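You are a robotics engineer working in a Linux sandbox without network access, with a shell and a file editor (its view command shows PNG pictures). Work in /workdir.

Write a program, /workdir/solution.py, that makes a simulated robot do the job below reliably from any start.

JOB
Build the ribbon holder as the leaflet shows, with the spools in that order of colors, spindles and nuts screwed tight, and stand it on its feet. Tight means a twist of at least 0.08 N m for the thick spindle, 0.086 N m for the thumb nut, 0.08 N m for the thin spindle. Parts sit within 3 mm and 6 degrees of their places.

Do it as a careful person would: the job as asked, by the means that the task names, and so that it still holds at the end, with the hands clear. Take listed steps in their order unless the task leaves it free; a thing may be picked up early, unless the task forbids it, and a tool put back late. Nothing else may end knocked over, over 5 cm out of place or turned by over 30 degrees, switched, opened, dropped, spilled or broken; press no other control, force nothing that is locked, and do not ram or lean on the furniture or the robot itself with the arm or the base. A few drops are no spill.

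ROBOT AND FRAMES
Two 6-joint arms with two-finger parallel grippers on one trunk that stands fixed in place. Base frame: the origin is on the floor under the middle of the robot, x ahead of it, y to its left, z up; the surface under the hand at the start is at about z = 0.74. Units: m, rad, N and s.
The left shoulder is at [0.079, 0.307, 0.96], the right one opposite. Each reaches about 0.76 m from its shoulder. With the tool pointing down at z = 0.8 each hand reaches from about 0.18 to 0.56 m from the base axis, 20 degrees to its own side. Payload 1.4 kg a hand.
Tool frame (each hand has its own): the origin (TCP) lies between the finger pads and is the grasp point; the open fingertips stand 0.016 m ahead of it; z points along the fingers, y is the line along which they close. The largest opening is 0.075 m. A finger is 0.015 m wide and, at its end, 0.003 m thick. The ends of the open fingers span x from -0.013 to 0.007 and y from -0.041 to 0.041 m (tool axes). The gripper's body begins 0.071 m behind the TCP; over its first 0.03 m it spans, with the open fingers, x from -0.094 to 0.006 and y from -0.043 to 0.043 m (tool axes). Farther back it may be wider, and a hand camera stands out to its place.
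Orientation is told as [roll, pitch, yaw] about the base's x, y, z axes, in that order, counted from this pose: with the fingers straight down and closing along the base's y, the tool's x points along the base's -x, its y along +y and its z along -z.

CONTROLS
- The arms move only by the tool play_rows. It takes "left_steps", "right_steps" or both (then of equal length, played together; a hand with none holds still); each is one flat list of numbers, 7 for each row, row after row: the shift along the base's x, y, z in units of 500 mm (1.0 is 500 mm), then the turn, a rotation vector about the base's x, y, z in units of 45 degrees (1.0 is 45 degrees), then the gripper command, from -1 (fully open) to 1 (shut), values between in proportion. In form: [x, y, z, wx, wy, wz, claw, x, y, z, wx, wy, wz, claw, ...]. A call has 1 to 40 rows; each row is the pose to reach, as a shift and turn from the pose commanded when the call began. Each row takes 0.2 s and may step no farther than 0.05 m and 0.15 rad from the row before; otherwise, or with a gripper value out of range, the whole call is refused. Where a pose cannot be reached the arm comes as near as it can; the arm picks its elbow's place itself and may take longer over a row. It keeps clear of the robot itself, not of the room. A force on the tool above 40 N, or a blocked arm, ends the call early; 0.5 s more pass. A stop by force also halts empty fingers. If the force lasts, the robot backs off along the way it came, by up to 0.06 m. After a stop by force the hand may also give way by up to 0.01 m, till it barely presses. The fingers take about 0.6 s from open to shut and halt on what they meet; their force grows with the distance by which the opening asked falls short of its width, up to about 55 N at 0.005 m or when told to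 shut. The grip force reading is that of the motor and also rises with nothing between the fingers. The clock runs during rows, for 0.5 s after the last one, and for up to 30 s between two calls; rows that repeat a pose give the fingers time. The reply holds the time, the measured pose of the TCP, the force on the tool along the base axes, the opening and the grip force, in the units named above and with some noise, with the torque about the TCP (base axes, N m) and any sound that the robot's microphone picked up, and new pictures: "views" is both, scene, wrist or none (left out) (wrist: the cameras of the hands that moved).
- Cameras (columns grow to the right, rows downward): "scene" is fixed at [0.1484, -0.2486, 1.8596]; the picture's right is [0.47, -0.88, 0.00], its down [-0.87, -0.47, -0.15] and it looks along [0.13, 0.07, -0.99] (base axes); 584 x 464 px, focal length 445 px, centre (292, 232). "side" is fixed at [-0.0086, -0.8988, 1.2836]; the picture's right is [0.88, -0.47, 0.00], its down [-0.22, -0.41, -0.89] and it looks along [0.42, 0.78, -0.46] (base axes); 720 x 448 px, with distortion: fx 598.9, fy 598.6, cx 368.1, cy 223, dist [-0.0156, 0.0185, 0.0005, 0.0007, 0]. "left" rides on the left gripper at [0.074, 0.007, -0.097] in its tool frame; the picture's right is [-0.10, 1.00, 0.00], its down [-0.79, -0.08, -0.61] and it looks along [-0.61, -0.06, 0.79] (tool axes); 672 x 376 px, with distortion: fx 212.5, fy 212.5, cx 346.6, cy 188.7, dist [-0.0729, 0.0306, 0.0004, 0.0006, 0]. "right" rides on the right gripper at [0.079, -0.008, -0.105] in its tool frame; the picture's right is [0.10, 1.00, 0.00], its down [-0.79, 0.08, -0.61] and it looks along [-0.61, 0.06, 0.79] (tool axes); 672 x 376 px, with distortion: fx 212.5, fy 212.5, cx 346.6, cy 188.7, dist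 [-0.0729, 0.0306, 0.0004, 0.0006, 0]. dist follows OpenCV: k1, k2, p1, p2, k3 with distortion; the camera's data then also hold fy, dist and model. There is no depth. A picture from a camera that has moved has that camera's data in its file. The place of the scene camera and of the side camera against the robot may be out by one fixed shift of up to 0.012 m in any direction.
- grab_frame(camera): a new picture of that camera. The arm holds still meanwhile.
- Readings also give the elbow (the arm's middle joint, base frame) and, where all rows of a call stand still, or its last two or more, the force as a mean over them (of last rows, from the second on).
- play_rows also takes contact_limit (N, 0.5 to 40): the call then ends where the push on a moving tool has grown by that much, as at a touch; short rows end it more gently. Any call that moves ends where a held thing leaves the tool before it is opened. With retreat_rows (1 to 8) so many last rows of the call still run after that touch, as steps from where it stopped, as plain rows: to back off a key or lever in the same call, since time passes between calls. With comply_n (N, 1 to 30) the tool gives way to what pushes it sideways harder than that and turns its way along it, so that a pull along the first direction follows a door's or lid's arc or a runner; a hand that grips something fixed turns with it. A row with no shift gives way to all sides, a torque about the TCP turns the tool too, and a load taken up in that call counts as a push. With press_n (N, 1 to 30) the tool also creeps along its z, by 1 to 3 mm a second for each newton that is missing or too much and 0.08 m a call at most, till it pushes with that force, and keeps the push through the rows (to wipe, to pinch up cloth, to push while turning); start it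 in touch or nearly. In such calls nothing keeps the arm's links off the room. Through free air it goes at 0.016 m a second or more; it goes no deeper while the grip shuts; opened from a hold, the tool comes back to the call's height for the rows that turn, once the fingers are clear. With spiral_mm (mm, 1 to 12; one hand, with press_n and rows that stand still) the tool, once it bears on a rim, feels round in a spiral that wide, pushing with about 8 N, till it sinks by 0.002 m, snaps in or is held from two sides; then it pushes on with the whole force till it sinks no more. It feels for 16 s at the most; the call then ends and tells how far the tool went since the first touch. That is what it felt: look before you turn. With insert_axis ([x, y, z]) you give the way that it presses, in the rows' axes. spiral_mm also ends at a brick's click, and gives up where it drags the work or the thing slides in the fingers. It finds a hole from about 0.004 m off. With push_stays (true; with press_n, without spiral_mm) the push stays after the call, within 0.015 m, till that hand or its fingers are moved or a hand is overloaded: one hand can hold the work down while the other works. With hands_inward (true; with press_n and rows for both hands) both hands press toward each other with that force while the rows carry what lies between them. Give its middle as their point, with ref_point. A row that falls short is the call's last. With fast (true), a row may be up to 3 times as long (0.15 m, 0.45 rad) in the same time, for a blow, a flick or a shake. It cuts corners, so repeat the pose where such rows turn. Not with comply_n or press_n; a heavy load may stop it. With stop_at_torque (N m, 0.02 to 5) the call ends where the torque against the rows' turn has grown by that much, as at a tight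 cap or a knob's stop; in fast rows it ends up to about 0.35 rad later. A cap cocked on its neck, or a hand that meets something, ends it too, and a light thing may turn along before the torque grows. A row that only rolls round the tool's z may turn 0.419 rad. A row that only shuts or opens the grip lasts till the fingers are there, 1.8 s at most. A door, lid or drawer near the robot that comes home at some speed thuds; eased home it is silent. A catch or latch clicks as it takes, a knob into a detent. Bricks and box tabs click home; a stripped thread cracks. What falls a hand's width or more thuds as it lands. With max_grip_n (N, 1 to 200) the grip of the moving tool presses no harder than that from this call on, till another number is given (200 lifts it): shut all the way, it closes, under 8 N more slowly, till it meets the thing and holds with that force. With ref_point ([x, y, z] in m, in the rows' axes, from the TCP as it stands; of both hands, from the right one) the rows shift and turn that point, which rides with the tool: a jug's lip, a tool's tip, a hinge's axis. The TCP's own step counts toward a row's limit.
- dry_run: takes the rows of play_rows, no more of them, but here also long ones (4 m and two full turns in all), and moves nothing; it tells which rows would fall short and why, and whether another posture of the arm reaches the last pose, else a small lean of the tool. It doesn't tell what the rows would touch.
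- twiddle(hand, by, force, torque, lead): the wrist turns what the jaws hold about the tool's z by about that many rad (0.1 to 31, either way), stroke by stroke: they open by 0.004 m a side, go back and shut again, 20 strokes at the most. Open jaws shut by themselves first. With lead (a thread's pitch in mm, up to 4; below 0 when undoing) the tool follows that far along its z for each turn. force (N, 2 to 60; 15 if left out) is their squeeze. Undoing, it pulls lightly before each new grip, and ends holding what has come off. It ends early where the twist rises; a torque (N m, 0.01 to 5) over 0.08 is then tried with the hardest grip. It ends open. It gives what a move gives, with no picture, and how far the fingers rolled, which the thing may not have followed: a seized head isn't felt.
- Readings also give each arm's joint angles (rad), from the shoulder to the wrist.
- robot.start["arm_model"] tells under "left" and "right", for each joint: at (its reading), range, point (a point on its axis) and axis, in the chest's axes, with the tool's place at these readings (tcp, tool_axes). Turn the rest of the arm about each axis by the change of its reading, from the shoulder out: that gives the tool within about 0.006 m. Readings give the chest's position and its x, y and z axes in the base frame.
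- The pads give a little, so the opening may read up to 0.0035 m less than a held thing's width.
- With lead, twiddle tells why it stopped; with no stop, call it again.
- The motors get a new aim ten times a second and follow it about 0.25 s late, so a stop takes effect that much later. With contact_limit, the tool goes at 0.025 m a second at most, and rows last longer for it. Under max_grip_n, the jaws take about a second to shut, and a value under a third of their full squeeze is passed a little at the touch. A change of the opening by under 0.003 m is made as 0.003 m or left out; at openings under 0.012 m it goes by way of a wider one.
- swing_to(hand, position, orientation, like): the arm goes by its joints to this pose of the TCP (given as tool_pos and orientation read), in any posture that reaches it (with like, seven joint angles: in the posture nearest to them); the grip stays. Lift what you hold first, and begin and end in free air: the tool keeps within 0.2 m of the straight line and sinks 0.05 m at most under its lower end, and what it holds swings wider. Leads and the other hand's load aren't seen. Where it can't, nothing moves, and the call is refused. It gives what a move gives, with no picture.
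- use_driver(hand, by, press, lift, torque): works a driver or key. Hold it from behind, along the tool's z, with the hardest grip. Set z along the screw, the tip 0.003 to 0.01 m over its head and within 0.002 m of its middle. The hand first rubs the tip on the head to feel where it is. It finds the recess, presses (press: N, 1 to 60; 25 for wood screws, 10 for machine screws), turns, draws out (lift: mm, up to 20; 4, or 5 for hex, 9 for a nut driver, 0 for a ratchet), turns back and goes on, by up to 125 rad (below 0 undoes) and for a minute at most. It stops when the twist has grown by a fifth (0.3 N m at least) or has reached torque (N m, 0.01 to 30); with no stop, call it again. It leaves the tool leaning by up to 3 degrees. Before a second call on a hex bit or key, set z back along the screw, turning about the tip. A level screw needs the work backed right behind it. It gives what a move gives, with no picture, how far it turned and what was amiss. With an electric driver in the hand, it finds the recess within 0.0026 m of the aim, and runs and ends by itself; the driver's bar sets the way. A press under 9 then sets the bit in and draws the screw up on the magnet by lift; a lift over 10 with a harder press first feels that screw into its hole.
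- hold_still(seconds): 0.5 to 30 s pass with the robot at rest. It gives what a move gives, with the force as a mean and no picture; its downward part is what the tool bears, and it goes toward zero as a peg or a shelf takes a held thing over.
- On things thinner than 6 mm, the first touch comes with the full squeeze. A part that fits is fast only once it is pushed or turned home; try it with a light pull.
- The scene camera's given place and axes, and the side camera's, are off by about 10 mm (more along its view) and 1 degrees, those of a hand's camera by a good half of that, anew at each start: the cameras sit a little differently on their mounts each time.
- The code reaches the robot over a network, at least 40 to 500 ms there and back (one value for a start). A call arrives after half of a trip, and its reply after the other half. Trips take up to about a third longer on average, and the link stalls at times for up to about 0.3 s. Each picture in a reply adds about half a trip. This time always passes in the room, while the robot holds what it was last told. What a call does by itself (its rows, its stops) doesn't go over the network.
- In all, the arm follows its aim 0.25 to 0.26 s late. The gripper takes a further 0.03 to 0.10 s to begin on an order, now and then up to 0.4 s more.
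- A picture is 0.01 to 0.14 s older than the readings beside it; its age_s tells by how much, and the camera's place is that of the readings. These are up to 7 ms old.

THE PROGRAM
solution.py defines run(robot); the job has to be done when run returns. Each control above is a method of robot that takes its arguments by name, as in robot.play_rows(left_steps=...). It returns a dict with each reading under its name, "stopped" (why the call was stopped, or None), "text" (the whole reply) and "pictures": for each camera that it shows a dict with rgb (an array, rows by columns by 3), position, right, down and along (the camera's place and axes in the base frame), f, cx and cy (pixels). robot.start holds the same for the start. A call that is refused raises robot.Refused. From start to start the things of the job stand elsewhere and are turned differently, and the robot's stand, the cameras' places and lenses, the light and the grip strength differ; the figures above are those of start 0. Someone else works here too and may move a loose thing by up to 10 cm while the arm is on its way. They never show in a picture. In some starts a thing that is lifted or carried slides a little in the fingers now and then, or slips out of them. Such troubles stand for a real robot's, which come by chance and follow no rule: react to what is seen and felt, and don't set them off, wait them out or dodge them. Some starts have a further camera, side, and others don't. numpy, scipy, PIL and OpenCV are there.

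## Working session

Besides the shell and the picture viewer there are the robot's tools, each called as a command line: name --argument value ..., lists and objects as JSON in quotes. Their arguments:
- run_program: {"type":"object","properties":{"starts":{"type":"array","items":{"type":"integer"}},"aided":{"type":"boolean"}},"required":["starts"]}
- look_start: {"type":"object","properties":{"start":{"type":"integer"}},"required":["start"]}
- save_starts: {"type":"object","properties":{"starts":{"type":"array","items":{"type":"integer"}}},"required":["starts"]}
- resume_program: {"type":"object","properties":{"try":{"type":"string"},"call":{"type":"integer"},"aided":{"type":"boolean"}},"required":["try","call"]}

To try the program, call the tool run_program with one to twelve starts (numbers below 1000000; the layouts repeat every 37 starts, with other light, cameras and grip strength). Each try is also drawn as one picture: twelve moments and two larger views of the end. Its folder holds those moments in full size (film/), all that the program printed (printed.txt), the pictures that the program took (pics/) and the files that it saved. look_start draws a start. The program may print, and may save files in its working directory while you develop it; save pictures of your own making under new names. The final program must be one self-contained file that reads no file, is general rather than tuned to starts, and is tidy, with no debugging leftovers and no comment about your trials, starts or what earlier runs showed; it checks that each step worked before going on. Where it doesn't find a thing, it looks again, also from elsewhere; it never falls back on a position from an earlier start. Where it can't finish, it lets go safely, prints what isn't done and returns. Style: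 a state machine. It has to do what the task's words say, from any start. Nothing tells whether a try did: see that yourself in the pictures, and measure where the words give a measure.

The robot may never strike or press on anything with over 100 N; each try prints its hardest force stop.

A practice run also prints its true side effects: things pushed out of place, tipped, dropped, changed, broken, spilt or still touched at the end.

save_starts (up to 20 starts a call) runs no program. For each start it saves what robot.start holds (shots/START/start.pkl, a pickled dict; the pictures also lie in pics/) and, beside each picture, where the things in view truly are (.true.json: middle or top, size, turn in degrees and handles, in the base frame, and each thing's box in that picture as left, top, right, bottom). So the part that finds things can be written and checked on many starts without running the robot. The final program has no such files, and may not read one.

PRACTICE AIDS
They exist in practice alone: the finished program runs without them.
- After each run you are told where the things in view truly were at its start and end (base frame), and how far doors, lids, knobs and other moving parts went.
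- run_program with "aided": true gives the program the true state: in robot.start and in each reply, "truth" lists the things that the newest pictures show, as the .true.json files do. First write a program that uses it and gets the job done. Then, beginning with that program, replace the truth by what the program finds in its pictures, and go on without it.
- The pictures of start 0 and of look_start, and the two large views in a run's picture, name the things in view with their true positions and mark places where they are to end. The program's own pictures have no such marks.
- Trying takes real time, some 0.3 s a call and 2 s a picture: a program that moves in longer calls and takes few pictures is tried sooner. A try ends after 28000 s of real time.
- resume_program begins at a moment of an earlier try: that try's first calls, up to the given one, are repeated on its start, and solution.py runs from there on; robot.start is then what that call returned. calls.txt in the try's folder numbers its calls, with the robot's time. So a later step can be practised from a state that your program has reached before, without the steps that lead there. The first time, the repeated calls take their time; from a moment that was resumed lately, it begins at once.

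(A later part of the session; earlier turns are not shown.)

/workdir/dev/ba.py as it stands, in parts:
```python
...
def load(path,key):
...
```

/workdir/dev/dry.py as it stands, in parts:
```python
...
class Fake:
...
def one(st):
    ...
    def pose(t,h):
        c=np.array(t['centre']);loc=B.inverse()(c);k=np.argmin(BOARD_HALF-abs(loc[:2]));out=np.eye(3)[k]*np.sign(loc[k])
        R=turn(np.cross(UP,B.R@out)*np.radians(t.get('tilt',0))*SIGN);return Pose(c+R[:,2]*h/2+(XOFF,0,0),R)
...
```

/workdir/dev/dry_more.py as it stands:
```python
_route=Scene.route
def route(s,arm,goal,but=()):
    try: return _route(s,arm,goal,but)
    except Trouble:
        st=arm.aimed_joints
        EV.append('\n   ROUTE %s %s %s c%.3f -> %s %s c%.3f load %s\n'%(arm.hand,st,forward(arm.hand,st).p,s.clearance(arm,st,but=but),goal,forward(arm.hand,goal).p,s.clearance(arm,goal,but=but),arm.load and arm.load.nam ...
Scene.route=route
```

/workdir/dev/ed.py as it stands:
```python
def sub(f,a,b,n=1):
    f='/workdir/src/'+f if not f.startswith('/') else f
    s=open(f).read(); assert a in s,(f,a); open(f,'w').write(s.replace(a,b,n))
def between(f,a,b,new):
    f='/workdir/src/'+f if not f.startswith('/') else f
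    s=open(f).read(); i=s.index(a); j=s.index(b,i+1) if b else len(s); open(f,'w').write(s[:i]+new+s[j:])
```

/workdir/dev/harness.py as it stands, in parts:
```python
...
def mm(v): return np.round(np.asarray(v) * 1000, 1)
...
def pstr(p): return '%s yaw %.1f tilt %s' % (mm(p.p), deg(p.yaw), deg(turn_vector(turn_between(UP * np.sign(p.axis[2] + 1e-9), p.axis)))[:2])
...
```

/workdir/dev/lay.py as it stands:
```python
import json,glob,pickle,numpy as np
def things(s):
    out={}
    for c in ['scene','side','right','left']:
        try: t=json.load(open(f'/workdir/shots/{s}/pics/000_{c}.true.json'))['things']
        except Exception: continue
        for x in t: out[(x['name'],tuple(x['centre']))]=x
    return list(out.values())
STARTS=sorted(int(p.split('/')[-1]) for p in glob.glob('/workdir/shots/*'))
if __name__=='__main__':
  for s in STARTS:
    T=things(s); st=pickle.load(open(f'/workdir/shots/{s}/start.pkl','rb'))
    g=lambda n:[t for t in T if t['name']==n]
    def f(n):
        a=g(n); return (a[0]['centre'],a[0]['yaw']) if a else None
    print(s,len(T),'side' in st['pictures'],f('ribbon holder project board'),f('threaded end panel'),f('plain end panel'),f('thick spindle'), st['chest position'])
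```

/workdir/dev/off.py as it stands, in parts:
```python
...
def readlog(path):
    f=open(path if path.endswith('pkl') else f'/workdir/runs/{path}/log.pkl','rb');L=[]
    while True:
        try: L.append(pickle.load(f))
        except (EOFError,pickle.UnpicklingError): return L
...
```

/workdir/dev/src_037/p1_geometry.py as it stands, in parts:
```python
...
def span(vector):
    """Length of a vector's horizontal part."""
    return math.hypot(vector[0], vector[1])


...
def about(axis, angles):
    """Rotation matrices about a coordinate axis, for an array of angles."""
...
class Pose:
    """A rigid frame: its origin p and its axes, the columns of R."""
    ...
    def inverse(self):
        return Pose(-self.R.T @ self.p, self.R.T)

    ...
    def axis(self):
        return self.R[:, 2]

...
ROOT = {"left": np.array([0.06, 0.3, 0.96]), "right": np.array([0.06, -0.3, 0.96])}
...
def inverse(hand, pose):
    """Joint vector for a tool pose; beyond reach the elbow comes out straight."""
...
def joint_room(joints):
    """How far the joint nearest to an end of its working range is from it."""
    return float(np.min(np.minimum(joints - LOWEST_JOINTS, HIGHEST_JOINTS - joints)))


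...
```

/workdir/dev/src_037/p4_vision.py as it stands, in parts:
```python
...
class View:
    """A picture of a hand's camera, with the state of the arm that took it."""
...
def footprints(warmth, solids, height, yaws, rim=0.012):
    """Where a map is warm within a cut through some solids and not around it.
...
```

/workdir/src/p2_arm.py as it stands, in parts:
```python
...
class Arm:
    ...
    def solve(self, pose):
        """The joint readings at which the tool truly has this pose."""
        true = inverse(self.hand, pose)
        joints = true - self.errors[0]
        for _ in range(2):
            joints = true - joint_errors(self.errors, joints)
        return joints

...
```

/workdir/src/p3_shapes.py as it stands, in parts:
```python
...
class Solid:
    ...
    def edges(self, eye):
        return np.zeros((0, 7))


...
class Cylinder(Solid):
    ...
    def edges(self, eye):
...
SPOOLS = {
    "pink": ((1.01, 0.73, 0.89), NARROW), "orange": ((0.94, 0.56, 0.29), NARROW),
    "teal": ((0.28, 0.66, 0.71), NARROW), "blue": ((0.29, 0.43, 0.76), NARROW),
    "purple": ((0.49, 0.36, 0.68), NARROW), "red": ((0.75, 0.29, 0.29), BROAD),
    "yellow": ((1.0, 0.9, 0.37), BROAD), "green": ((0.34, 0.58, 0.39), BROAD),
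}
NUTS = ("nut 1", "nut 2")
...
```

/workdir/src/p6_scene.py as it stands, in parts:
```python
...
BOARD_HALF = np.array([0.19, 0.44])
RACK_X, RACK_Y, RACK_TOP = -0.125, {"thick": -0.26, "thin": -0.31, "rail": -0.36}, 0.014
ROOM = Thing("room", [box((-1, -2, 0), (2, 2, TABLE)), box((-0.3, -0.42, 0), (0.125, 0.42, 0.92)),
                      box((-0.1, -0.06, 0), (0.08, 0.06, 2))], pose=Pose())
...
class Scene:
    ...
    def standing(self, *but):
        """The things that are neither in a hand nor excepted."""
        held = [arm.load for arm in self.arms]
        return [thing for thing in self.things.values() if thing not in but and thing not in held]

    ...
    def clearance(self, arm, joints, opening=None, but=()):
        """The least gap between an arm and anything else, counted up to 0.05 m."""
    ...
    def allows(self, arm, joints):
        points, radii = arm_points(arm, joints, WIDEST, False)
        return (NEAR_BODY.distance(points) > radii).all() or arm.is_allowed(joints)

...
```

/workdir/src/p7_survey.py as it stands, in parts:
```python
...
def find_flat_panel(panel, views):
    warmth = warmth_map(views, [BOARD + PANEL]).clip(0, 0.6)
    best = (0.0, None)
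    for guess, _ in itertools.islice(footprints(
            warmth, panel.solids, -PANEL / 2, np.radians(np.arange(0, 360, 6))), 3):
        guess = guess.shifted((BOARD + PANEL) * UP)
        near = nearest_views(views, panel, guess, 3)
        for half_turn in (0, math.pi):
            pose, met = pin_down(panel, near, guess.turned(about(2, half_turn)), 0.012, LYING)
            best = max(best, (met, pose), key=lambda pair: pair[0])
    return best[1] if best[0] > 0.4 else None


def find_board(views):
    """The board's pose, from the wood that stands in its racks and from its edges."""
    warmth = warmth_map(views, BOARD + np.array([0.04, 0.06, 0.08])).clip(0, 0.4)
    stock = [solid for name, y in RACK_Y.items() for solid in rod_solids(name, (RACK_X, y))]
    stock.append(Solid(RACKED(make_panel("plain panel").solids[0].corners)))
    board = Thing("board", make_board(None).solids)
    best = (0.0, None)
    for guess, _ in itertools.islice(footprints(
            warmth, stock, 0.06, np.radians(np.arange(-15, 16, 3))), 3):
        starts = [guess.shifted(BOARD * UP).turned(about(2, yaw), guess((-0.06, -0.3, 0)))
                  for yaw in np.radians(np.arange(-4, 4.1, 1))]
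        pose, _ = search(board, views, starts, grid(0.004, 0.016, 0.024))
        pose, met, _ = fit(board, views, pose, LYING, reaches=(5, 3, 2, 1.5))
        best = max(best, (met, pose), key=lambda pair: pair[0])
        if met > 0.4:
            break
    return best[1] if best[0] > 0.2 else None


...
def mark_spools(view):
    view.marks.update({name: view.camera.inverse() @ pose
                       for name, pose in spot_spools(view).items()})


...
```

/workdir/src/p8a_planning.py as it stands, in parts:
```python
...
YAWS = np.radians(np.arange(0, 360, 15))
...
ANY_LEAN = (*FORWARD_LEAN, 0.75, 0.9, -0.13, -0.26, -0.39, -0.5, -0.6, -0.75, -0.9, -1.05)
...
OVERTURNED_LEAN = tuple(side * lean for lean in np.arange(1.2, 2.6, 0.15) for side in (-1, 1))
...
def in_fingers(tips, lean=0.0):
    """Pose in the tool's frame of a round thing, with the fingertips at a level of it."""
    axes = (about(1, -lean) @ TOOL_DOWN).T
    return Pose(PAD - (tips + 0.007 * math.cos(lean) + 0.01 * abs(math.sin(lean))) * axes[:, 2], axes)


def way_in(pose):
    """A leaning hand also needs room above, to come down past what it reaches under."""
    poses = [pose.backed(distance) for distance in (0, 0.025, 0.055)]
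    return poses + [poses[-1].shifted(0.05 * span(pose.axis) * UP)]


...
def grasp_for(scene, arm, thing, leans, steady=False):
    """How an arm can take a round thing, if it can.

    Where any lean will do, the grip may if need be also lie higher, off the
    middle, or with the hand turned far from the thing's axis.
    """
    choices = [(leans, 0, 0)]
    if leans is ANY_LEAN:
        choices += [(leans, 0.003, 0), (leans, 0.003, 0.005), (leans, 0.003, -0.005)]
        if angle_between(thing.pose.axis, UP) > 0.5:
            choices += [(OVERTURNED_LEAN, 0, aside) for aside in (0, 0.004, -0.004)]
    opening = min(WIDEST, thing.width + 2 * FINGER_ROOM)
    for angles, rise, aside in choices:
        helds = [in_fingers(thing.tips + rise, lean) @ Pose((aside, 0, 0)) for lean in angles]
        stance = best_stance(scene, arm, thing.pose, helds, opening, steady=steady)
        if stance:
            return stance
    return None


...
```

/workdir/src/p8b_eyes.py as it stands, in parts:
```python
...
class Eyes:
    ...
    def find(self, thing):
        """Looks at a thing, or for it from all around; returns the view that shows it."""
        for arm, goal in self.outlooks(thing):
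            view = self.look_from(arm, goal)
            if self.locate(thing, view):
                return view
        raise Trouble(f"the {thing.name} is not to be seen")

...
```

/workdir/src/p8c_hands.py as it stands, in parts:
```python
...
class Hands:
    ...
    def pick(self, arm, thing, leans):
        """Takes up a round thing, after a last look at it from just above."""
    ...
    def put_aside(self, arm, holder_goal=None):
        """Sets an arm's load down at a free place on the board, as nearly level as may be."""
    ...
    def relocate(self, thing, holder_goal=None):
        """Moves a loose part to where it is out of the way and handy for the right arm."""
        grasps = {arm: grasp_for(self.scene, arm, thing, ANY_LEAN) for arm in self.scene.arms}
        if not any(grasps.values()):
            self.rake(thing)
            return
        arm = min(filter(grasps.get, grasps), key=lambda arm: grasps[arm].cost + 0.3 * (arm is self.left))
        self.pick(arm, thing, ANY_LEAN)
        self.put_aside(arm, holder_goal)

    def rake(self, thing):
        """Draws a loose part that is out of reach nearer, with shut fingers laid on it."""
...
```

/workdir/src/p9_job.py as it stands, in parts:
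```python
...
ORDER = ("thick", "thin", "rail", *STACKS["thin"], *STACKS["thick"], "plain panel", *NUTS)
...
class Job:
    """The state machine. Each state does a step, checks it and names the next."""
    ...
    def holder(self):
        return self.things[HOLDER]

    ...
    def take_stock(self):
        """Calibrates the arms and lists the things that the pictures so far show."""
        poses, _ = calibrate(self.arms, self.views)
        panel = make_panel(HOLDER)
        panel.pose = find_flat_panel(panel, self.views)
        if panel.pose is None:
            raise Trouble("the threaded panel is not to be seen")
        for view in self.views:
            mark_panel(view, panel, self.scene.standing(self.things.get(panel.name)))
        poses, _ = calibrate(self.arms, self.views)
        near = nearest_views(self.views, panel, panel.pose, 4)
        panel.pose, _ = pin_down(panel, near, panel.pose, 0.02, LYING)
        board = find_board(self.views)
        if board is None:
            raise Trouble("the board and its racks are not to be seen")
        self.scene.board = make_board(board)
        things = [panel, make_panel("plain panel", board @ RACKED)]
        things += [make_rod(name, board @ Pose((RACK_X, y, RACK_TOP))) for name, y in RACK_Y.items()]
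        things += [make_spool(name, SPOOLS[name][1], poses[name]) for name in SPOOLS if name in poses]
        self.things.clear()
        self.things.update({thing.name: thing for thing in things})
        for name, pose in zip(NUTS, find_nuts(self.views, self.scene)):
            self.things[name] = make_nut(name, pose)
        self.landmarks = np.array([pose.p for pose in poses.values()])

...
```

View /tmp/a.png

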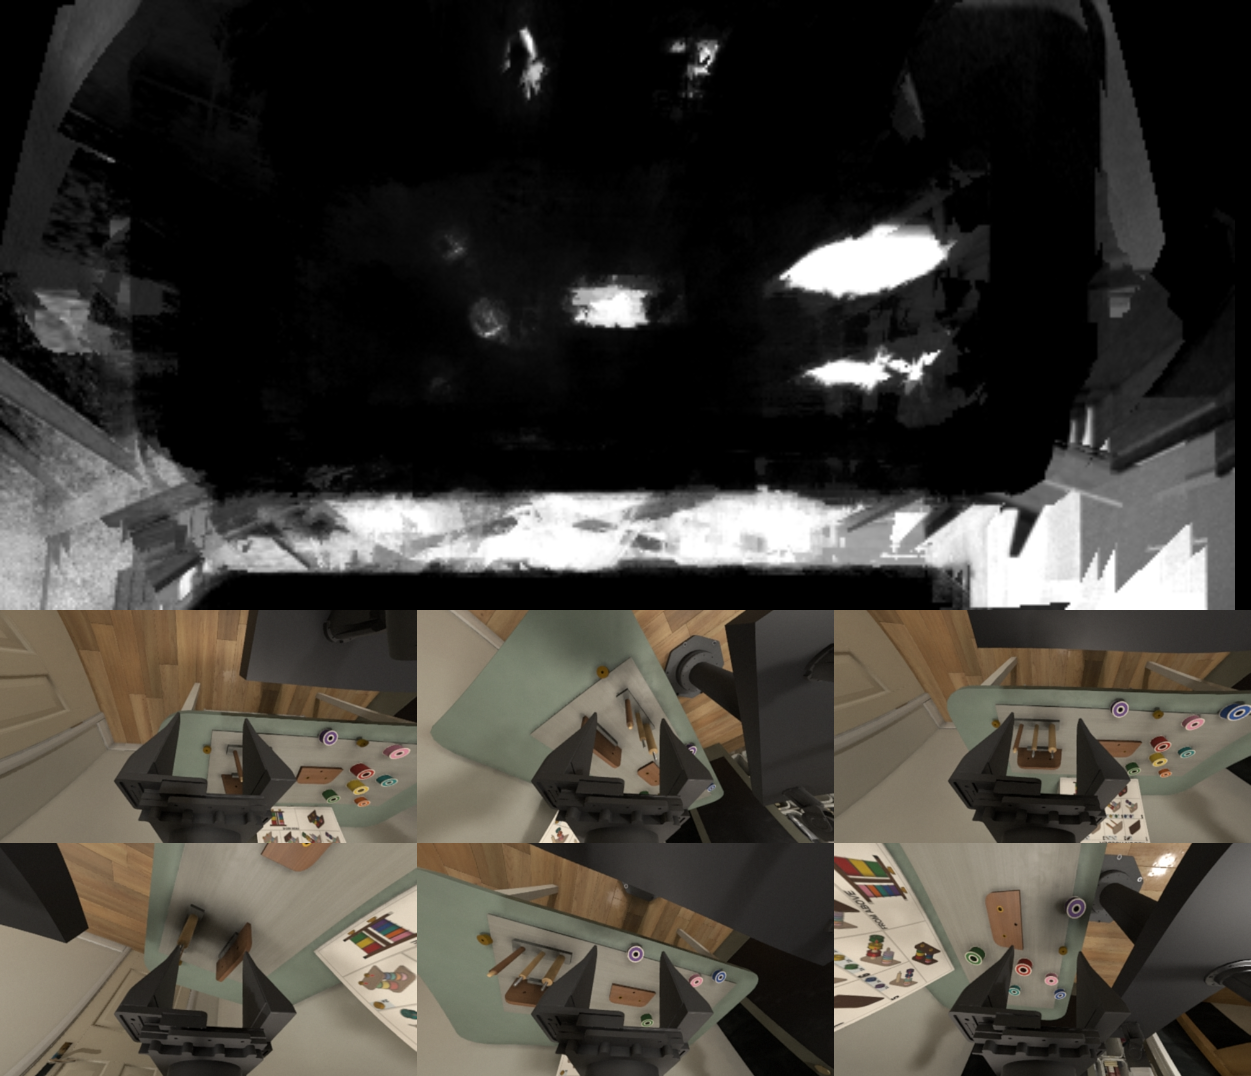

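```bash
cd /workdir/dev; cat > e1.py <<'EOF'
from ed import *
sub('p7_survey.py','''def find_board(views):
    """The board's pose, from the wood that stands in its racks and from its edges."""''','''def find_board(views, panel):
    """The pose of the board under the panel, from the wood that stands in its racks and from its edges."""''')
sub('p7_survey.py','''    for guess, _ in itertools.islice(footprints(
            warmth, stock, 0.06, np.radians(np.arange(-15, 16, 3))), 3):
        starts''','''    guesses = (guess for guess, _ in footprints(warmth, stock, 0.06, np.radians(np.arange(-15, 16, 3)))
               if (np.abs(guess.inverse()(panel.pose.p)[:2]) < BOARD_HALF).all())
    for guess in itertools.islice(guesses, 8):
        starts''')
sub('p9_job.py','find_board(self.views)','find_board(self.views, panel)')
EOF
python3 e1.py; cat > t2.py <<'EOF'
from off import *
for run in sys.argv[1:]:
    L=readlog(run); upto=int(os.path.basename(sorted(glob.glob(f'/workdir/runs/{run}/ck/*'))[1])[:4])
    job=Job(type('R',(),dict(start=L[0][2]))())
    views=[]
    for n,k,r in L[1:upto+1]:
        if 'left_tool_pos' in r: job.link.reply=r
        for a in job.arms:
            if a.hand in (r.get('pictures') or {}):
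                v=View(a,r['pictures'][a.hand]); mark_spools(v); views.append(v)
    job.views=views; M=[]
    f0=fit
    def fit(th,*a,**k):
        o=f0(th,*a,**k)
        if th.name=='board': M.append(round(o[1],2))
        return o
    t=time.time()
    try: job.take_stock()
    except Trouble as e: print('TROUBLE',e)
    fit=f0
    T=[t['centre'] for t in L[0][2]['truth'] if 'board' in t['name']]
    print(run,len(views),M,job.scene.board and pstr(job.scene.board.pose),T,[n for n in ORDER if n not in job.things],[mm(job.things[n].pose.p) for n in NUTS if n in job.things],[t['centre'] for t in L[0][2]['truth'] if 'nut' in t['name']],flush=True)
EOF
(python3 t2.py 037_start19 037_start12 037_start13 037_start14 037_start15 037_start16 > /tmp/o1 2>&1 &  python3 t2.py 037_start17 037_start27 037_start32 037_start6 037_start7 037_start9 > /tmp/o2 2>&1; wait); cat /tmp/o1 /tmp/o2
```

```text
037_start19 32 [] [531.7 -39.7 747.9] yaw -0.7 tilt [0.2 0.6] [[0.534, -0.044, 0.752]] [] [array([345.,  39., 765.]), array([ 402., -486.,  765.])] [[0.406, -0.49, 0.75], [0.348, 0.036, 0.757]]
037_start12 32 [] [491.4 -78.5 747.7] yaw -2.4 tilt [0.1 0.8] [[0.499, -0.071, 0.752]] [] [array([ 486., -198.,  765.]), array([ 567., -102.,  765.])] [[0.496, -0.192, 0.757], [0.576, -0.093, 0.757]]
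037_start13 32 [] [471.6  85.1 748.7] yaw -0.0 tilt [-0.1  0.4] [[0.484, 0.077, 0.752]] [] [array([411., 219., 765.]), array([573.,   3., 765.])] [[0.583, -0.007, 0.757], [0.427, 0.212, 0.757]]
037_start14 32 [] [527.9  61.6 748.1] yaw 4.1 tilt [0.  0.6] [[0.533, 0.046, 0.752]] [] [array([627., 192., 765.]), array([ 561., -108.,  765.])] [[0.56, -0.126, 0.757], [0.64, 0.172, 0.757]]
037_start15 32 [] [398.4 -42.3 748.2] yaw -0.9 tilt [0.1 0.9] [] [] [array([ 462., -378.,  765.]), array([ 480., -282.,  765.])] [[0.477, -0.385, 0.757], [0.496, -0.286, 0.757]]
037_start16 32 [] [425.9 -35.6 747.6] yaw -1.8 tilt [0. 1.] [[0.419, -0.035, 0.752]] [] [array([ 498., -189.,  765.]), array([ 468., -285.,  765.])] [[0.492, -0.191, 0.757], [0.462, -0.289, 0.757]]
037_start17 32 [] [411.1 -41.  748. ] yaw 1.1 tilt [-0.1  0.9] [[0.42, -0.027, 0.752]] [] [array([ 330., -243.,  765.]), array([483.,  81., 765.])] [[0.347, -0.232, 0.757], [0.488, 0.095, 0.757]]
037_start27 32 [] [ 408.7 -163.8  748.5] yaw 3.2 tilt [-0.1  0.7] [[0.4, -0.181, 0.752]] [] [array([ 492., -321.,  765.]), array([ 378., -600.,  765.])] [[0.475, -0.343, 0.757], [0.348, -0.612, 0.757]]
037_start32 32 [] [ 385.4 -226.8  748.2] yaw -3.7 tilt [-0.   0.8] [[0.381, -0.225, 0.752]] [] [array([ 306., -546.,  765.]), array([ 474., -138.,  765.])] [[0.305, -0.544, 0.757], [0.469, -0.136, 0.757]]
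037_start6 32 [] [435.2 -15.2 747.8] yaw 0.7 tilt [-0.1  1. ] [[0.439, -0.028, 0.752]] [] [array([537.,  18., 765.]), array([ 495., -246.,  765.])] [[0.544, 0.001, 0.757], [0.493, -0.266, 0.757]]
037_start7 32 [] [388.3  37.1 747.5] yaw 0.2 tilt [0.4 0.7] [[0.394, 0.033, 0.752]] [] [array([ 462., -171.,  765.]), array([234., -96., 765.])] [[0.241, -0.097, 0.757], [0.469, -0.174, 0.757]]
037_start9 32 [] [491.   25.1 748.6] yaw 0.6 tilt [-0.1  0.5] [[0.503, 0.026, 0.752]] [] [array([ 411., -363.,  765.]), array([282., 147., 765.])] [[0.293, 0.149, 0.748], [0.424, -0.363, 0.757]]
```

```bash
cd /workdir; grep -n "nut" -i src/p3_shapes.py; sed -n '/^def nut_head/,/^def /p;/^def make_nut/,/^def /p' src/p3_shapes.py; cat dev/dry.py | head -90
```

```text
138:NUT_RADIUS, NUT_HEIGHT, NUT_HEAD = 0.014, 0.016, 0.0105
148:NUTS = ("nut 1", "nut 2")
150:LOOSE = (*SPOOLS, *NUTS)
163:def nut_head(top, centre=(0, 0)):
164:    return Cylinder(NUT_RADIUS - 0.0002, top - NUT_HEAD, top, centre, rims=(top, top - NUT_HEAD))
167:def make_nut(name, pose=None):
169:    nut = Thing(name, [nut_head(0), Solid(Cylinder(0.008, -NUT_HEIGHT, -NUT_HEAD).corners)],
171:    nut.height, nut.width, nut.tips = NUT_HEIGHT, 2 * NUT_RADIUS, -NUT_HEAD
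172:    return nut
def nut_head(top, centre=(0, 0)):
    return Cylinder(NUT_RADIUS - 0.0002, top - NUT_HEAD, top, centre, rims=(top, top - NUT_HEAD))


def make_nut(name, pose=None):
def make_nut(name, pose=None):
    """The frame's origin is the middle of the upper face."""
    nut = Thing(name, [nut_head(0), Solid(Cylinder(0.008, -NUT_HEIGHT, -NUT_HEAD).corners)],
                [circle(0.003, 0, count=12, brighter=1)], pose)
    nut.height, nut.width, nut.tips = NUT_HEIGHT, 2 * NUT_RADIUS, -NUT_HEAD
    return nut


def panel_outline():
# kinematic dry run of the whole job on the true layouts
import os,sys; os.environ['OPENBLAS_NUM_THREADS']='1'
import types,glob,pickle,time,traceback
for f in sorted(glob.glob('/workdir/src/p*.py')): exec(compile(open(f).read(),f,'exec'))
import lay
np.set_printoptions(suppress=True, linewidth=200, precision=3)
HAND=np.vstack([PALM.corners,FINGER+(0,0.03,0),FINGER*(1,-1,1)-(0,0.03,0)])
class Fake:
    class Refused(Exception): pass
    def __init__(s):
        s.cmd={h:forward(h,RESTING+(0.5*np.sign(ROOT[h][1]),0,0,0,0,0)) for h in ROOT};s.w={h:0.075 for h in ROOT};s.t=0;s.n=0;s.want=0;s.pics=0;s.strokes=0;s.worst=9;s.body=9
        s.start=s.reply();s.start['pictures']={}
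        for h in ROOT:
            a=np.array([-0.61,0,0.79]);a/=np.linalg.norm(a);r=np.array([0,1.,0]);c=s.cmd[h]@Pose((0.083,-0.005,-0.1),np.column_stack([r,np.cross(a,r),a]))
            s.start['pictures'][h]=dict(position=c.p,right=c.R[:,0],down=c.R[:,1],along=c.R[:,2])
    def reply(s,stopped=None):
        r=dict(stopped=stopped,text='',time_s=s.t)
        for h,p in s.cmd.items(): r.update({h+'_tool_pos':p.p,h+'_orientation':Rotation.from_matrix(p.R@TOOL_DOWN.T).as_euler('xyz'),h+'_gripper_width':s.w[h],h+'_wrist_force':np.zeros(3),h+'_moment':np.zeros(3)})
        return r
    def dry_run(s,**k):
        h=list(k)[0].split('_')[0];r=np.reshape(k[h+'_steps'],(-1,7))[-1];b=s.cmd[h];q=Pose(b.p+r[:3]*0.5,turn(r[3:6]*np.pi/4)@b.R);hub=q(-HUB_TO_TCP);cam=q((0.083,0,-0.1));s.n+=1
        return dict(text='last pose' if hub[0]<np.interp(hub[2],(0.97,1.0),(0.228,0.205)) or (cam[0]<0.14 and cam[2]>0.9) else '')
    def play_rows(s,fast=False,**k):
        stopped=None
        for h in ROOT:
            if h+'_steps' in k:
                rows=np.reshape(k[h+'_steps'],(-1,7));b=p=s.cmd[h]
                if len(rows)>40: raise RuntimeError('too many rows %d'%len(rows))
                if 'stop_at_torque' in k:
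                    s.strokes+=1
                    if s.strokes>2: rows=rows[:3];stopped='the twist grew'
                for r in rows:
                    q=Pose(b.p+r[:3]*0.5,turn(r[3:6]*np.pi/4)@b.R);m=3 if fast else 1
                    d=np.linalg.norm(q.p-p.p),np.linalg.norm(turn_vector(q.R@p.R.T))
                    if d[0]>0.05*m or d[1]>0.15*m: raise RuntimeError('row too long %s'%(d,))
                    s.worst=min(s.worst,joint_room(inverse(h,q)));p=q
                    if q.p[0]<0.3: s.body=min(s.body,TRUNK.distance(q(HAND)).min())
                s.cmd[h]=p;s.w[h]=s.want if r[6]>0.99 else (1-r[6])/2*0.075;s.t+=0.2*len(rows)+0.8
        s.n+=1;s.pics+='views' in k
        return s.reply(stopped)
Hands.feel_rim=lambda s,t,d:t
_g=Arm.grip
def grip(s,t,f): s.link.robot.want=t.width;_g(s,t,f)
Arm.grip=grip;Arm.look=lambda s:types.SimpleNamespace(camera=s.pose@s.mount)
Eyes.locate=lambda s,t,v:True;Eyes.gauge=lambda *a:None;Eyes.height_over=lambda s,t,h,*a:s.find(h) and 0.0;Eyes.lift_of_holder=lambda *a:0.01;Eyes.watch=lambda s,a,v:a.pose@a.held;Eyes.refine=lambda *a:True;fit=lambda t,v,p,*a,**k:(p,1,50);mm=lambda v:np.round(np.asarray(v)*1000);log=lambda *a:0;pstr=str
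exec(open('/workdir/dev/dry_more.py').read())
EV=[]
def note(cls,name,fn):
    old=getattr(cls,name)
    def new(s,*a,**k): o=old(s,*a,**k);EV.append(fn(s,*a));return o
    setattr(cls,name,new)
note(Hands,'put_aside',lambda s,a,*k:a.hand[0].upper())
note(Hands,'drag',lambda s,a,t,g,*k:'drag-%s(%.2f,%.2f)'%(t.name[:3],*g.p[:2]));note(Hands,'lead',lambda s,a,t,g,*k:a.hand[0]+'-lead(%.2f,%.2f,%d)'%(*g.p[:2],np.degrees(g.yaw)))
def one(st):
    T=lay.things(55 if st==18 else st);g=lambda n:[t for t in T if t['name']==n];b=(g('ribbon holder project board') or [dict(centre=np.array(g('threaded end panel')[0]['centre'])+0.015*heading(np.radians(g('threaded end panel')[0]['yaw']+90)),yaw=g('threaded end panel')[0]['yaw'])])[0];rob=Fake();job=Job(rob);rng=np.random.default_rng(st)
    for a in job.arms: a.errors=np.zeros((3,6));a.errors[0]=rng.normal(0,0.02,6)
    B=Pose((*b['centre'][:2],BOARD),about(2,np.radians(b['yaw']+90)));job.scene.board=make_board(B)
    th=[make_panel(HOLDER,B@Pose((-0.015,0,PANEL))),make_panel('plain panel',B@RACKED)]+[make_rod(n,B@Pose((RACK_X,y,RACK_TOP))) for n,y in RACK_Y.items()]
    def pose(t,h):
        c=np.array(t['centre']);loc=B.inverse()(c);k=np.argmin(BOARD_HALF-abs(loc[:2]));out=np.eye(3)[k]*np.sign(loc[k])
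        R=turn(np.cross(UP,B.R@out)*np.radians(t.get('tilt',0))*SIGN);return Pose(c+R[:,2]*h/2+(XOFF,0,0),R)
    for kind,size in(('broad ribbon spool',BROAD),('narrow ribbon spool',NARROW)):
        names=[n for n in SPOOLS if SPOOLS[n][1] is size];rng.shuffle(names)
        th+=[make_spool(n,size,pose(t,size[4])) for n,t in zip(names,g(kind))]
    th+=[make_nut(n,pose(t,0.016)) for n,t in zip(NUTS,g('thumb nut'))]
    job.things.update({t.name:t for t in th});job.to_do=[n for n in ORDER if n in job.things];job.state='place_holder';EV.clear();t0=time.process_time();err=''
    try:
        while job.state not in('done',STOP):
            if job.state=='take_part': rob.strokes=0
            job.state=getattr(job,job.state)()
    except Exception as e:
        err='FAIL %s %s %r'%(job.state,job.to_do[:1],e)
        if V: traceback.print_exc()
    print(st,'t %d calls %d pics %d cpu %d room %.2f body %.3f'%(rob.t,rob.n,rob.pics,time.process_time()-t0,rob.worst,rob.body),''.join(e if len(e)==1 else ' '+e+' ' for e in EV),err,flush=True)
    return job
SIGN=float(os.environ.get('SIGN',1));XOFF=float(os.environ.get('XOFF',0));STOP=os.environ.get('STOP','');V=len(sys.argv)==2
if __name__=='__main__':
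    for st in [int(a) for a in sys.argv[1:]] or lay.STARTS: one(st)
```

```bash
cd /workdir/dev; cat > e1.py <<'EOF'
from ed import *
sub('p8a_planning.py','''            choices += [(OVERTURNED_LEAN, 0, aside) for aside in (0, 0.004, -0.004)]''','''            choices += itertools.product([OVERTURNED_LEAN], (0, 0.003, 0.006), (0, 0.004, -0.004))''')
sub('p8c_hands.py','''        """Moves a loose part to where it is out of the way and handy for the right arm."""
        grasps = {arm: grasp_for(self.scene, arm, thing, ANY_LEAN) for arm in self.scene.arms}
        if not any(grasps.values()):
            self.rake(thing)
            return
        arm = min(filter(grasps.get, grasps), key=lambda arm: grasps[arm].cost + 0.3 * (arm is self.left))
        self.pick(arm, thing, ANY_LEAN)
        self.put_aside(arm, holder_goal)
''','''        """Moves a loose part, if a hand can get at it, to where it is out of the way and handy."""
        grasps = {arm: grasp_for(self.scene, arm, thing, ANY_LEAN) for arm in self.scene.arms}
        if any(grasps.values()):
            arm = min(filter(grasps.get, grasps), key=lambda arm: grasps[arm].cost + 0.3 * (arm is self.left))
            self.pick(arm, thing, ANY_LEAN)
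            self.put_aside(arm, holder_goal)
        elif min(span(thing.pose.p - root) for root in ROOT.values()) > 0.5:
            self.rake(thing)
        else:
            self.eyes.find(thing)
''')
EOF
python3 e1.py; (XOFF=-0.008 python3 dry.py 4 24 > /tmp/o1 2>&1 & XOFF=0 SIGN=-1 python3 dry.py 4 24 3 > /tmp/o2 2>&1; wait); cat /tmp/o1 /tmp/o2
```

```text
4 t 1370 calls 546 pics 82 cpu 101 room -0.00 body 0.017 R drag-thr(0.36,-0.10) RLLLLLL r-lead(0.45,0.05,-90)  r-lead(0.32,-0.04,-106) R r-lead(0.45,0.05,-90)  
24 t 1057 calls 486 pics 65 cpu 106 room -0.02 body -0.003  drag-thr(0.26,-0.03) LLLLLLLL r-lead(0.38,0.11,-82)  r-lead(0.28,-0.01,-99)  FAIL take_part ['nut 1'] Trouble("the right hand can't get at the nut 1")
4 t 1191 calls 481 pics 74 cpu 110 room -0.00 body 0.014 RR drag-thr(0.35,-0.10) LLLLLL r-lead(0.45,0.05,-90)  r-lead(0.32,-0.04,-107)  FAIL take_part ['nut 2'] Trouble("the right hand can't get at the nut 2")
24 t 1070 calls 464 pics 65 cpu 102 room -0.02 body -0.003  drag-thr(0.26,-0.03) LRLLLLLL r-lead(0.38,0.11,-82)  r-lead(0.28,-0.01,-99)  FAIL take_part ['nut 1'] Trouble("the right hand can't get at the nut 1")
3 t 1350 calls 537 pics 81 cpu 77 room -0.01 body 0.038  drag-thr(0.35,-0.05) LLLLLLL r-lead(0.46,0.06,-90)  r-lead(0.37,-0.06,-124) R r-lead(0.51,-0.00,-98)  
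```

```bash
cd /workdir; ls shots | tr '\n' ' '; ls shots/24/pics; python3 - <<'EOF'
import sys; sys.path.insert(0,'/workdir/dev')
import lay,json,cv2,numpy as np
for st in (24,4):
    for t in lay.things(st):
        if 'nut' in t['name'] or 'board' in t['name']: print(st,t)
ims=[]
for st in (24,4):
    im=cv2.imread(f'/workdir/shots/{st}/pics/000_scene.png')
    J=json.load(open(f'/workdir/shots/{st}/pics/000_scene.true.json'))
    J=J if isinstance(J,list) else J.get('things',J)
    t=min((t for t in J if 'nut' in t['name']),key=lambda t:t['centre'][0]); b=t['box']; c=(int((b[0]+b[2])/2),int((b[1]+b[3])/2))
    ims.append(cv2.resize(np.pad(im,((60,60),(60,60),(0,0)))[c[1]:c[1]+120,c[0]:c[0]+120],None,fx=5,fy=5,interpolation=cv2.INTER_CUBIC))
cv2.imwrite('/tmp/a.png',np.hstack(ims))
EOF
```

```text
0 1 10 11 12 13 14 15 16 17 19 2 20 21 22 23 24 25 26 27 28 29 3 30 31 32 33 34 35 36 4 5 55 6 7 8 9 000_left.json
000_left.png
000_left.true.json
000_right.json
000_right.png
000_right.true.json
000_scene.json
000_scene.png
000_scene.true.json
000_side.json
000_side.png
000_side.true.json
24 {'name': 'thumb nut', 'centre': [0.197, -0.185, 0.754], 'size': [0.028, 0.028, 0.016], 'yaw': 92.0, 'tilt': 90, 'foot_top_z': [0.734, 0.773], 'box': [-111, -14, -13, 29]}
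24 {'name': 'thumb nut', 'centre': [0.534, 0.099, 0.757], 'size': [0.028, 0.028, 0.016], 'yaw': 90.0, 'tilt': 0, 'foot_top_z': [0.749, 0.765]}
24 {'name': 'ribbon holder project board', 'centre': [0.399, 0.093, 0.752], 'size': [0.88, 0.38, 0.025], 'yaw': -90.0, 'tilt': 0, 'foot_top_z': [0.74, 0.765], 'box': [-383, -214, 626, 259]}
4 {'name': 'thumb nut', 'centre': [0.294, 0.103, 0.757], 'size': [0.028, 0.028, 0.016], 'yaw': -17.0, 'tilt': 0, 'foot_top_z': [0.749, 0.765], 'box': [231, 100, 253, 122]}
4 {'name': 'thumb nut', 'centre': [0.235, -0.16, 0.751], 'size': [0.028, 0.028, 0.016], 'yaw': 103.0, 'tilt': 41, 'foot_top_z': [0.733, 0.77], 'box': [6, 65, 56, 94]}
4 {'name': 'ribbon holder project board', 'centre': [0.423, 0.037, 0.752], 'size': [0.88, 0.38, 0.025], 'yaw': -86.0, 'tilt': 0, 'foot_top_z': [0.74, 0.765], 'box': [-290, -99, 522, 284]}
```

View /tmp/a.png

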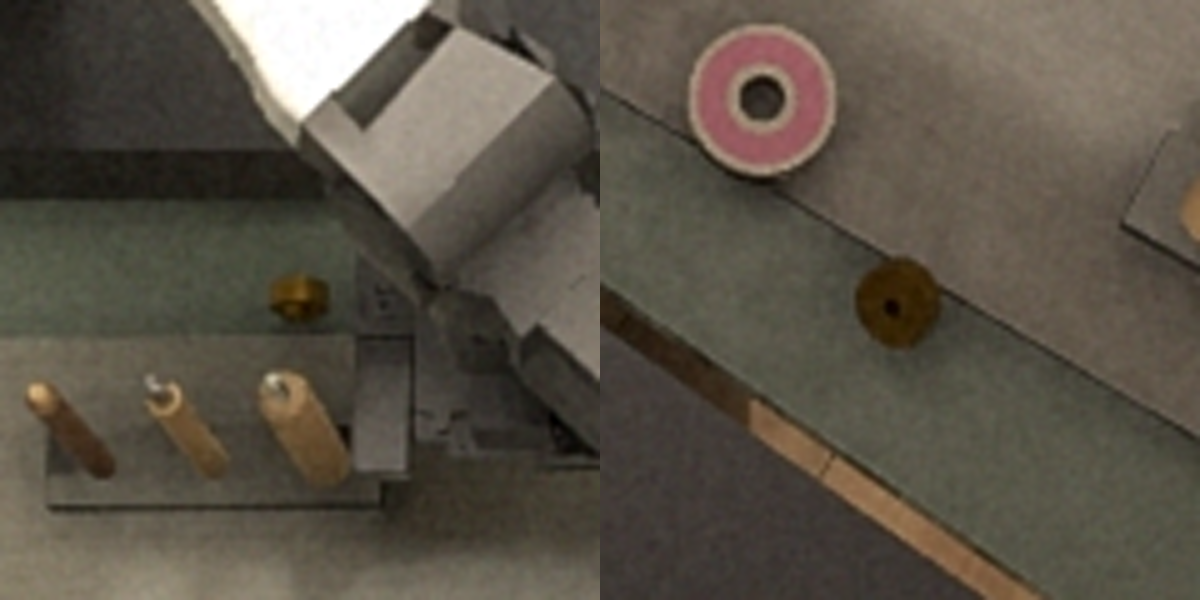

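```bash
cd /workdir/dev; cat > dbg1.py <<'EOF'
import sys,os; st=int(sys.argv[1]); sys.argv=['x','1','1']; os.environ['STOP']='gather'
exec(open('dry.py').read().split("if __name__")[0])
job=one(st);sc=job.scene;t=min((job.things[n] for n in NUTS),key=lambda t:t.pose.p[0])
for n in list(job.things):
    if n in RACK_Y or n in SPOOLS or n=='plain panel': job.things.pop(n)
print(t.pose.p,t.pose.axis,'board',sc.board.pose.p,job.holder.pose.p)
R=[]
for a in job.arms:
 for lean in ANY_LEAN+OVERTURNED_LEAN:
  for yaw in YAWS:
   for aside in (0,0.004,-0.004):
    held=in_fingers(t.tips+0.00,lean)@Pose((aside,0,0));pose=t.pose@Pose(R=about(2,yaw))@held.inverse();st=np.array([a.solve(p) for p in way_in(pose)])
    if pose.axis[2]<-0.2 and joint_room(st)>-0.15:
        c=[round(sc.clearance(a,j,0.046,sc.arms),3) for j in st];R.append((min(c),a.hand,round(lean,2),round(np.degrees(yaw)),c,st,pose.axis,aside,round(joint_room(st),2)))
for r in sorted(R,key=lambda r:-r[0])[:12]:
    a=job.right if r[1]=='right' else job.left;j=r[5][np.argmin(r[4])];c=r[0]
    who=[x.name for x in [ROOM,sc.board,*sc.standing()] if sc.clearance(a,j,0.046,[x,*sc.arms])>c+0.001]
    print(r[1:5],r[6:],who,sc.allows(a,r[5][0]),sc.allows(a,r[5][-1]),r[5][0])
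EOF
XOFF=-0.004 python3 dbg1.py 24; grep -n "TRUNK =\|_JOINTS =\|^ROOT\|HUB_TO" ../src/p1_geometry.py ../src/p3_shapes.py
```

```text
24 t 37 calls 14 pics 2 cpu 2 room 0.05 body 0.048  drag-thr(0.26,-0.03)  
[ 0.185 -0.185  0.754] [-1.  0.  0.] board [0.399 0.093 0.749] [ 0.264 -0.027  0.761]
('right', np.float64(-2.1), 0, [-0.002, 0.013, 0.029, 0.024]) (array([-0.505,  0.   , -0.863]), -0.004, 0.34) [] True True [ 0.413  0.685  2.152  0.824 -0.206  0.354]
('right', np.float64(-2.25), 0, [-0.005, 0.004, 0.023, 0.032]) (array([-0.628,  0.   , -0.778]), 0, 0.21) [] True True [ 0.385  0.842  2.009  0.959 -0.242  0.298]
('right', np.float64(-1.95), 0, [-0.006, 0.007, 0.018, 0.015]) (array([-0.37 ,  0.   , -0.929]), -0.004, 0.41) [] True True [ 0.449  0.542  2.289  0.682 -0.162  0.414]
('right', np.float64(-2.1), 0, [-0.006, 0.012, 0.029, 0.024]) (array([-0.505,  0.   , -0.863]), 0, 0.35) [] True True [ 0.413  0.698  2.151  0.811 -0.206  0.354]
('right', np.float64(-2.1), 15, [-0.006, 0.009, 0.025, 0.024]) (array([-0.505, -0.223, -0.834]), -0.004, 0.22) [] True True [ 0.521  0.758  2.045  0.949 -0.06   0.567]
('right', np.float64(-2.25), 0, [-0.006, 0.007, 0.026, 0.032]) (array([-0.628,  0.   , -0.778]), -0.004, 0.19) ['board'] True True [ 0.385  0.829  2.011  0.971 -0.242  0.298]
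('right', np.float64(-2.25), 15, [-0.006, 0.0, 0.019, 0.032]) (array([-0.628, -0.201, -0.752]), -0.004, 0.1) ['board'] True True [ 0.474  0.887  1.922  1.074 -0.112  0.518]
('right', np.float64(-2.4), 0, [-0.007, -0.004, 0.017, 0.041]) (array([-0.737,  0.   , -0.675]), -0.004, 0.05) ['board'] True True [ 0.365  0.975  1.868  1.121 -0.271  0.243]
('right', np.float64(-2.25), 0, [-0.008, -0.0, 0.019, 0.032]) (array([-0.628,  0.   , -0.778]), 0.004, 0.22) [] True True [ 0.385  0.856  2.006  0.948 -0.242  0.298]
('right', np.float64(-2.25), 15, [-0.008, -0.004, 0.015, 0.032]) (array([-0.628, -0.201, -0.752]), 0, 0.11) [] True True [ 0.471  0.899  1.922  1.063 -0.11   0.516]
('right', np.float64(-2.25), 345, [-0.008, 0.0, 0.019, 0.032]) (array([-0.628,  0.201, -0.752]), -0.004, 0.24) [] True True [ 0.29   0.818  2.064  0.912 -0.385  0.064]
('right', np.float64(-2.4), 0, [-0.008, -0.007, 0.013, 0.041]) (array([-0.737,  0.   , -0.675]), 0, 0.06) ['board'] True True [ 0.365  0.988  1.864  1.112 -0.271  0.243]
../src/p1_geometry.py:128:ROOT = {"left": np.array([0.06, 0.3, 0.96]), "right": np.array([0.06, -0.3, 0.96])}
../src/p1_geometry.py:131:HUB_TO_TCP = np.array([0.044, 0.0, 0.1663])
../src/p1_geometry.py:132:LOWEST_JOINTS = np.array([-2.2, -1.0, 0.55, -1.48, -1.48, -2.0])
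../src/p1_geometry.py:133:HIGHEST_JOINTS = np.array([2.2, 2.0, 2.7, 1.48, 1.48, 2.0])
../src/p1_geometry.py:146:    points.append(points[-1] + axes @ HUB_TO_TCP)
../src/p1_geometry.py:157:    x, y, z = pose.p - pose.R @ HUB_TO_TCP - ROOT[hand]
../src/p3_shapes.py:217:TRUNK = box((-0.3, -0.43, 0), (0.167, 0.43, 0.866))
```

```bash
cd /workdir/dev; cat > e1.py <<'EOF'
from ed import *
sub('p8a_planning.py','''(0, 0.003, 0.006), (0, 0.004, -0.004))''','''(0, 0.003, -0.004, 0.006), (0, 0.004, -0.004))''')
sub('p8a_planning.py','''    Where any lean will do, the grip may if need be also lie higher, off the
    middle, or with the hand turned far from the thing's axis.''','''    Where any lean will do, the grip may if need be also lie higher or lower,
    off the middle, or with the hand turned far from the thing's axis.''')
EOF
python3 e1.py; (XOFF=-0.004 python3 dry.py 24 20 21 23 26 > /tmp/o1 2>&1 & XOFF=0 python3 dry.py 28 29 30 31 33 > /tmp/o2 2>&1; wait); cat /tmp/o1 /tmp/o2
```

```text
24 t 1068 calls 467 pics 65 cpu 109 room -0.02 body -0.002  drag-thr(0.26,-0.03) LRLLLLLL r-lead(0.38,0.11,-82)  r-lead(0.28,-0.01,-99)  FAIL take_part ['nut 1'] Trouble("the right hand can't get at the nut 1")
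20 t 1313 calls 531 pics 81 cpu 77 room -0.01 body 0.025 R drag-thr(0.34,-0.09) RLLLLL r-lead(0.40,0.10,-82)  r-lead(0.31,-0.03,-116) R r-lead(0.40,0.10,-81)  
21 t 1391 calls 541 pics 82 cpu 81 room 0.07 body 0.044 R drag-thr(0.36,-0.12) LRLLLLLL r-lead(0.45,0.06,-89)  r-lead(0.33,-0.08,-89)  r-lead(0.45,0.06,-89)  
23 t 512 calls 206 pics 30 cpu 30 room -0.02 body 9.000 R drag-thr(0.37,-0.08) LLRLLLL FAIL take_part ['pink'] Trouble("the right hand can't get at the pink")
26 t 1341 calls 552 pics 82 cpu 64 room -0.01 body 0.023 RRRR drag-thr(0.34,-0.09) LLLLL r-lead(0.49,0.01,-97)  r-lead(0.37,-0.09,-132)  r-lead(0.49,0.01,-97)  
28 t 1267 calls 510 pics 80 cpu 61 room 0.06 body 0.064 RR drag-thr(0.36,-0.13) RLLL r-lead(0.49,0.01,-98)  r-lead(0.36,-0.07,-132) R r-lead(0.49,0.01,-98)  
29 t 1304 calls 526 pics 80 cpu 71 room -0.02 body 0.047 R drag-thr(0.40,-0.13) RLLLL r-lead(0.49,0.00,-98)  r-lead(0.38,-0.10,-132) R r-lead(0.49,-0.01,-98)  
30 t 1340 calls 528 pics 81 cpu 68 room 0.07 body 0.029 R drag-thr(0.36,-0.12) LLLLLLL r-lead(0.49,0.01,-97)  r-lead(0.36,-0.06,-132)  r-lead(0.51,-0.00,-98)  
31 t 1360 calls 578 pics 82 cpu 88 room 0.05 body 0.017 LR drag-thr(0.29,-0.04) RLLLLLL r-lead(0.38,0.13,-82)  r-lead(0.33,-0.06,-116)  r-lead(0.44,0.06,-90)  
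33 t 1336 calls 521 pics 80 cpu 62 room -0.02 body 9.000  drag-thr(0.42,-0.21) LRLLLLLL r-lead(0.52,-0.01,-98)  r-lead(0.42,-0.21,-132)  r-lead(0.55,-0.15,-114)  
```

```bash
cd /workdir/dev; cat > dbg2.py <<'EOF'
import sys,os; st=int(sys.argv[1]); sys.argv=['x','1','1']
exec(open('dry.py').read().split("if __name__")[0])
job=one(st);sc=job.scene;t=job.part
print(t.name,t.pose.p,t.pose.axis,'board',sc.board.pose.p,job.holder.pose.p,[(n,x.pose.p) for n,x in job.things.items() if span(x.pose.p-t.pose.p)<0.15 and x is not t])
R=[]
for a in job.arms:
 for lean in ANY_LEAN+(OVERTURNED_LEAN if t.name in NUTS else ()):
  for yaw in YAWS:
   for rise,aside in ((0,0),(-0.004,-0.004)):
    held=in_fingers(t.tips+rise,lean)@Pose((aside,0,0));pose=t.pose@Pose(R=about(2,yaw))@held.inverse();st=np.array([a.solve(p) for p in way_in(pose)])
    if pose.axis[2]<-0.2 and joint_room(st)>-0.05:
        c=[round(sc.clearance(a,j,min(0.075,t.width+0.018),sc.arms),3) for j in st];R.append((min(c),a.hand,round(lean,2),round(np.degrees(yaw)),c,st,pose.axis,aside,round(joint_room(st),2)))
for r in sorted(R,key=lambda r:-r[0])[:6]:
    a=job.right if r[1]=='right' else job.left;j=r[5][np.argmin(r[4])];c=r[0]
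    who=[x.name for x in [ROOM,sc.board,*sc.standing()] if sc.clearance(a,j,min(0.075,t.width+0.018),[x,*sc.arms])>c+0.001]
    print(r[1:5],r[6:],who,sc.allows(a,r[5][0]),sc.allows(a,r[5][-1]),r[5][0])
EOF
(XOFF=-0.004 python3 dbg2.py 24 > /tmp/o1 2>&1 & XOFF=-0.004 python3 dbg2.py 23 > /tmp/o2 2>&1; wait); cat /tmp/o1 /tmp/o2
```

```text
24 t 1068 calls 467 pics 65 cpu 105 room -0.02 body -0.002  drag-thr(0.26,-0.03) LRLLLLLL r-lead(0.38,0.11,-82)  r-lead(0.28,-0.01,-99)  FAIL take_part ['nut 1'] Trouble("the right hand can't get at the nut 1")
nut 1 [ 0.185 -0.185  0.754] [-1.  0.  0.] board [0.399 0.093 0.749] [ 0.28  -0.011  0.761] []
('right', np.float64(-2.1), 0, [-0.002, 0.014, 0.031, 0.028]) (array([-0.505,  0.   , -0.863]), -0.004, 0.33) [] True True [ 0.407  0.693  2.134  0.834 -0.203  0.349]
('right', np.float64(-2.25), 0, [-0.005, 0.004, 0.023, 0.032]) (array([-0.628,  0.   , -0.778]), 0, 0.21) [] True True [ 0.385  0.842  2.009  0.959 -0.242  0.298]
('right', np.float64(-1.95), 0, [-0.006, 0.011, 0.022, 0.019]) (array([-0.37 ,  0.   , -0.929]), -0.004, 0.43) [] True True [ 0.442  0.551  2.273  0.691 -0.159  0.408]
('right', np.float64(-2.1), 0, [-0.006, 0.012, 0.029, 0.024]) (array([-0.505,  0.   , -0.863]), 0, 0.35) [] True True [ 0.413  0.698  2.151  0.811 -0.206  0.354]
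('right', np.float64(-2.1), 15, [-0.006, 0.008, 0.019, 0.019]) (array([-0.505, -0.223, -0.834]), -0.004, 0.21) [] True True [ 0.514  0.766  2.028  0.959 -0.056  0.561]
('right', np.float64(-2.25), 0, [-0.006, 0.007, 0.026, 0.036]) (array([-0.628,  0.   , -0.778]), -0.004, 0.18) ['board'] True True [ 0.38   0.837  1.992  0.982 -0.239  0.294]
23 t 512 calls 206 pics 30 cpu 27 room -0.02 body 9.000 R drag-thr(0.37,-0.08) LLRLLLL FAIL take_part ['pink'] Trouble("the right hand can't get at the pink")
pink [0.436 0.145 0.769] [0. 0. 1.] board [0.539 0.053 0.749] [ 0.374 -0.082  0.761] [('yellow', array([0.506, 0.232, 0.781])), ('blue', array([0.371, 0.113, 0.769])), ('orange', array([0.449, 0.055, 0.769]))]
('left', 0.0, 0, [0.006, 0.011, 0.041, 0.041]) (array([ 0.,  0., -1.]), 0, 0.43) ['board'] True True [-0.368  0.867  1.431  0.887 -0.009 -0.314]
('left', 0.0, 15, [0.006, 0.011, 0.041, 0.041]) (array([ 0.,  0., -1.]), 0, 0.45) ['board'] True True [-0.346  0.849  1.464  0.871 -0.009 -0.554]
('left', 0.0, 30, [0.006, 0.011, 0.041, 0.041]) (array([ 0.,  0., -1.]), 0, 0.47) ['board'] True True [-0.328  0.825  1.511  0.849 -0.009 -0.798]
('left', 0.0, 45, [0.006, 0.011, 0.041, 0.041]) (array([ 0.,  0., -1.]), 0, 0.49) ['board'] True True [-0.313  0.795  1.567  0.823 -0.009 -1.045]
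('left', 0.0, 60, [0.006, 0.011, 0.041, 0.041]) (array([ 0.,  0., -1.]), 0, 0.52) ['board'] True True [-0.304  0.762  1.628  0.794 -0.009 -1.298]
('left', 0.0, 75, [0.006, 0.011, 0.041, 0.041]) (array([ 0.,  0., -1.]), 0, 0.44) ['board'] True True [-0.302  0.729  1.691  0.765 -0.009 -1.557]
```

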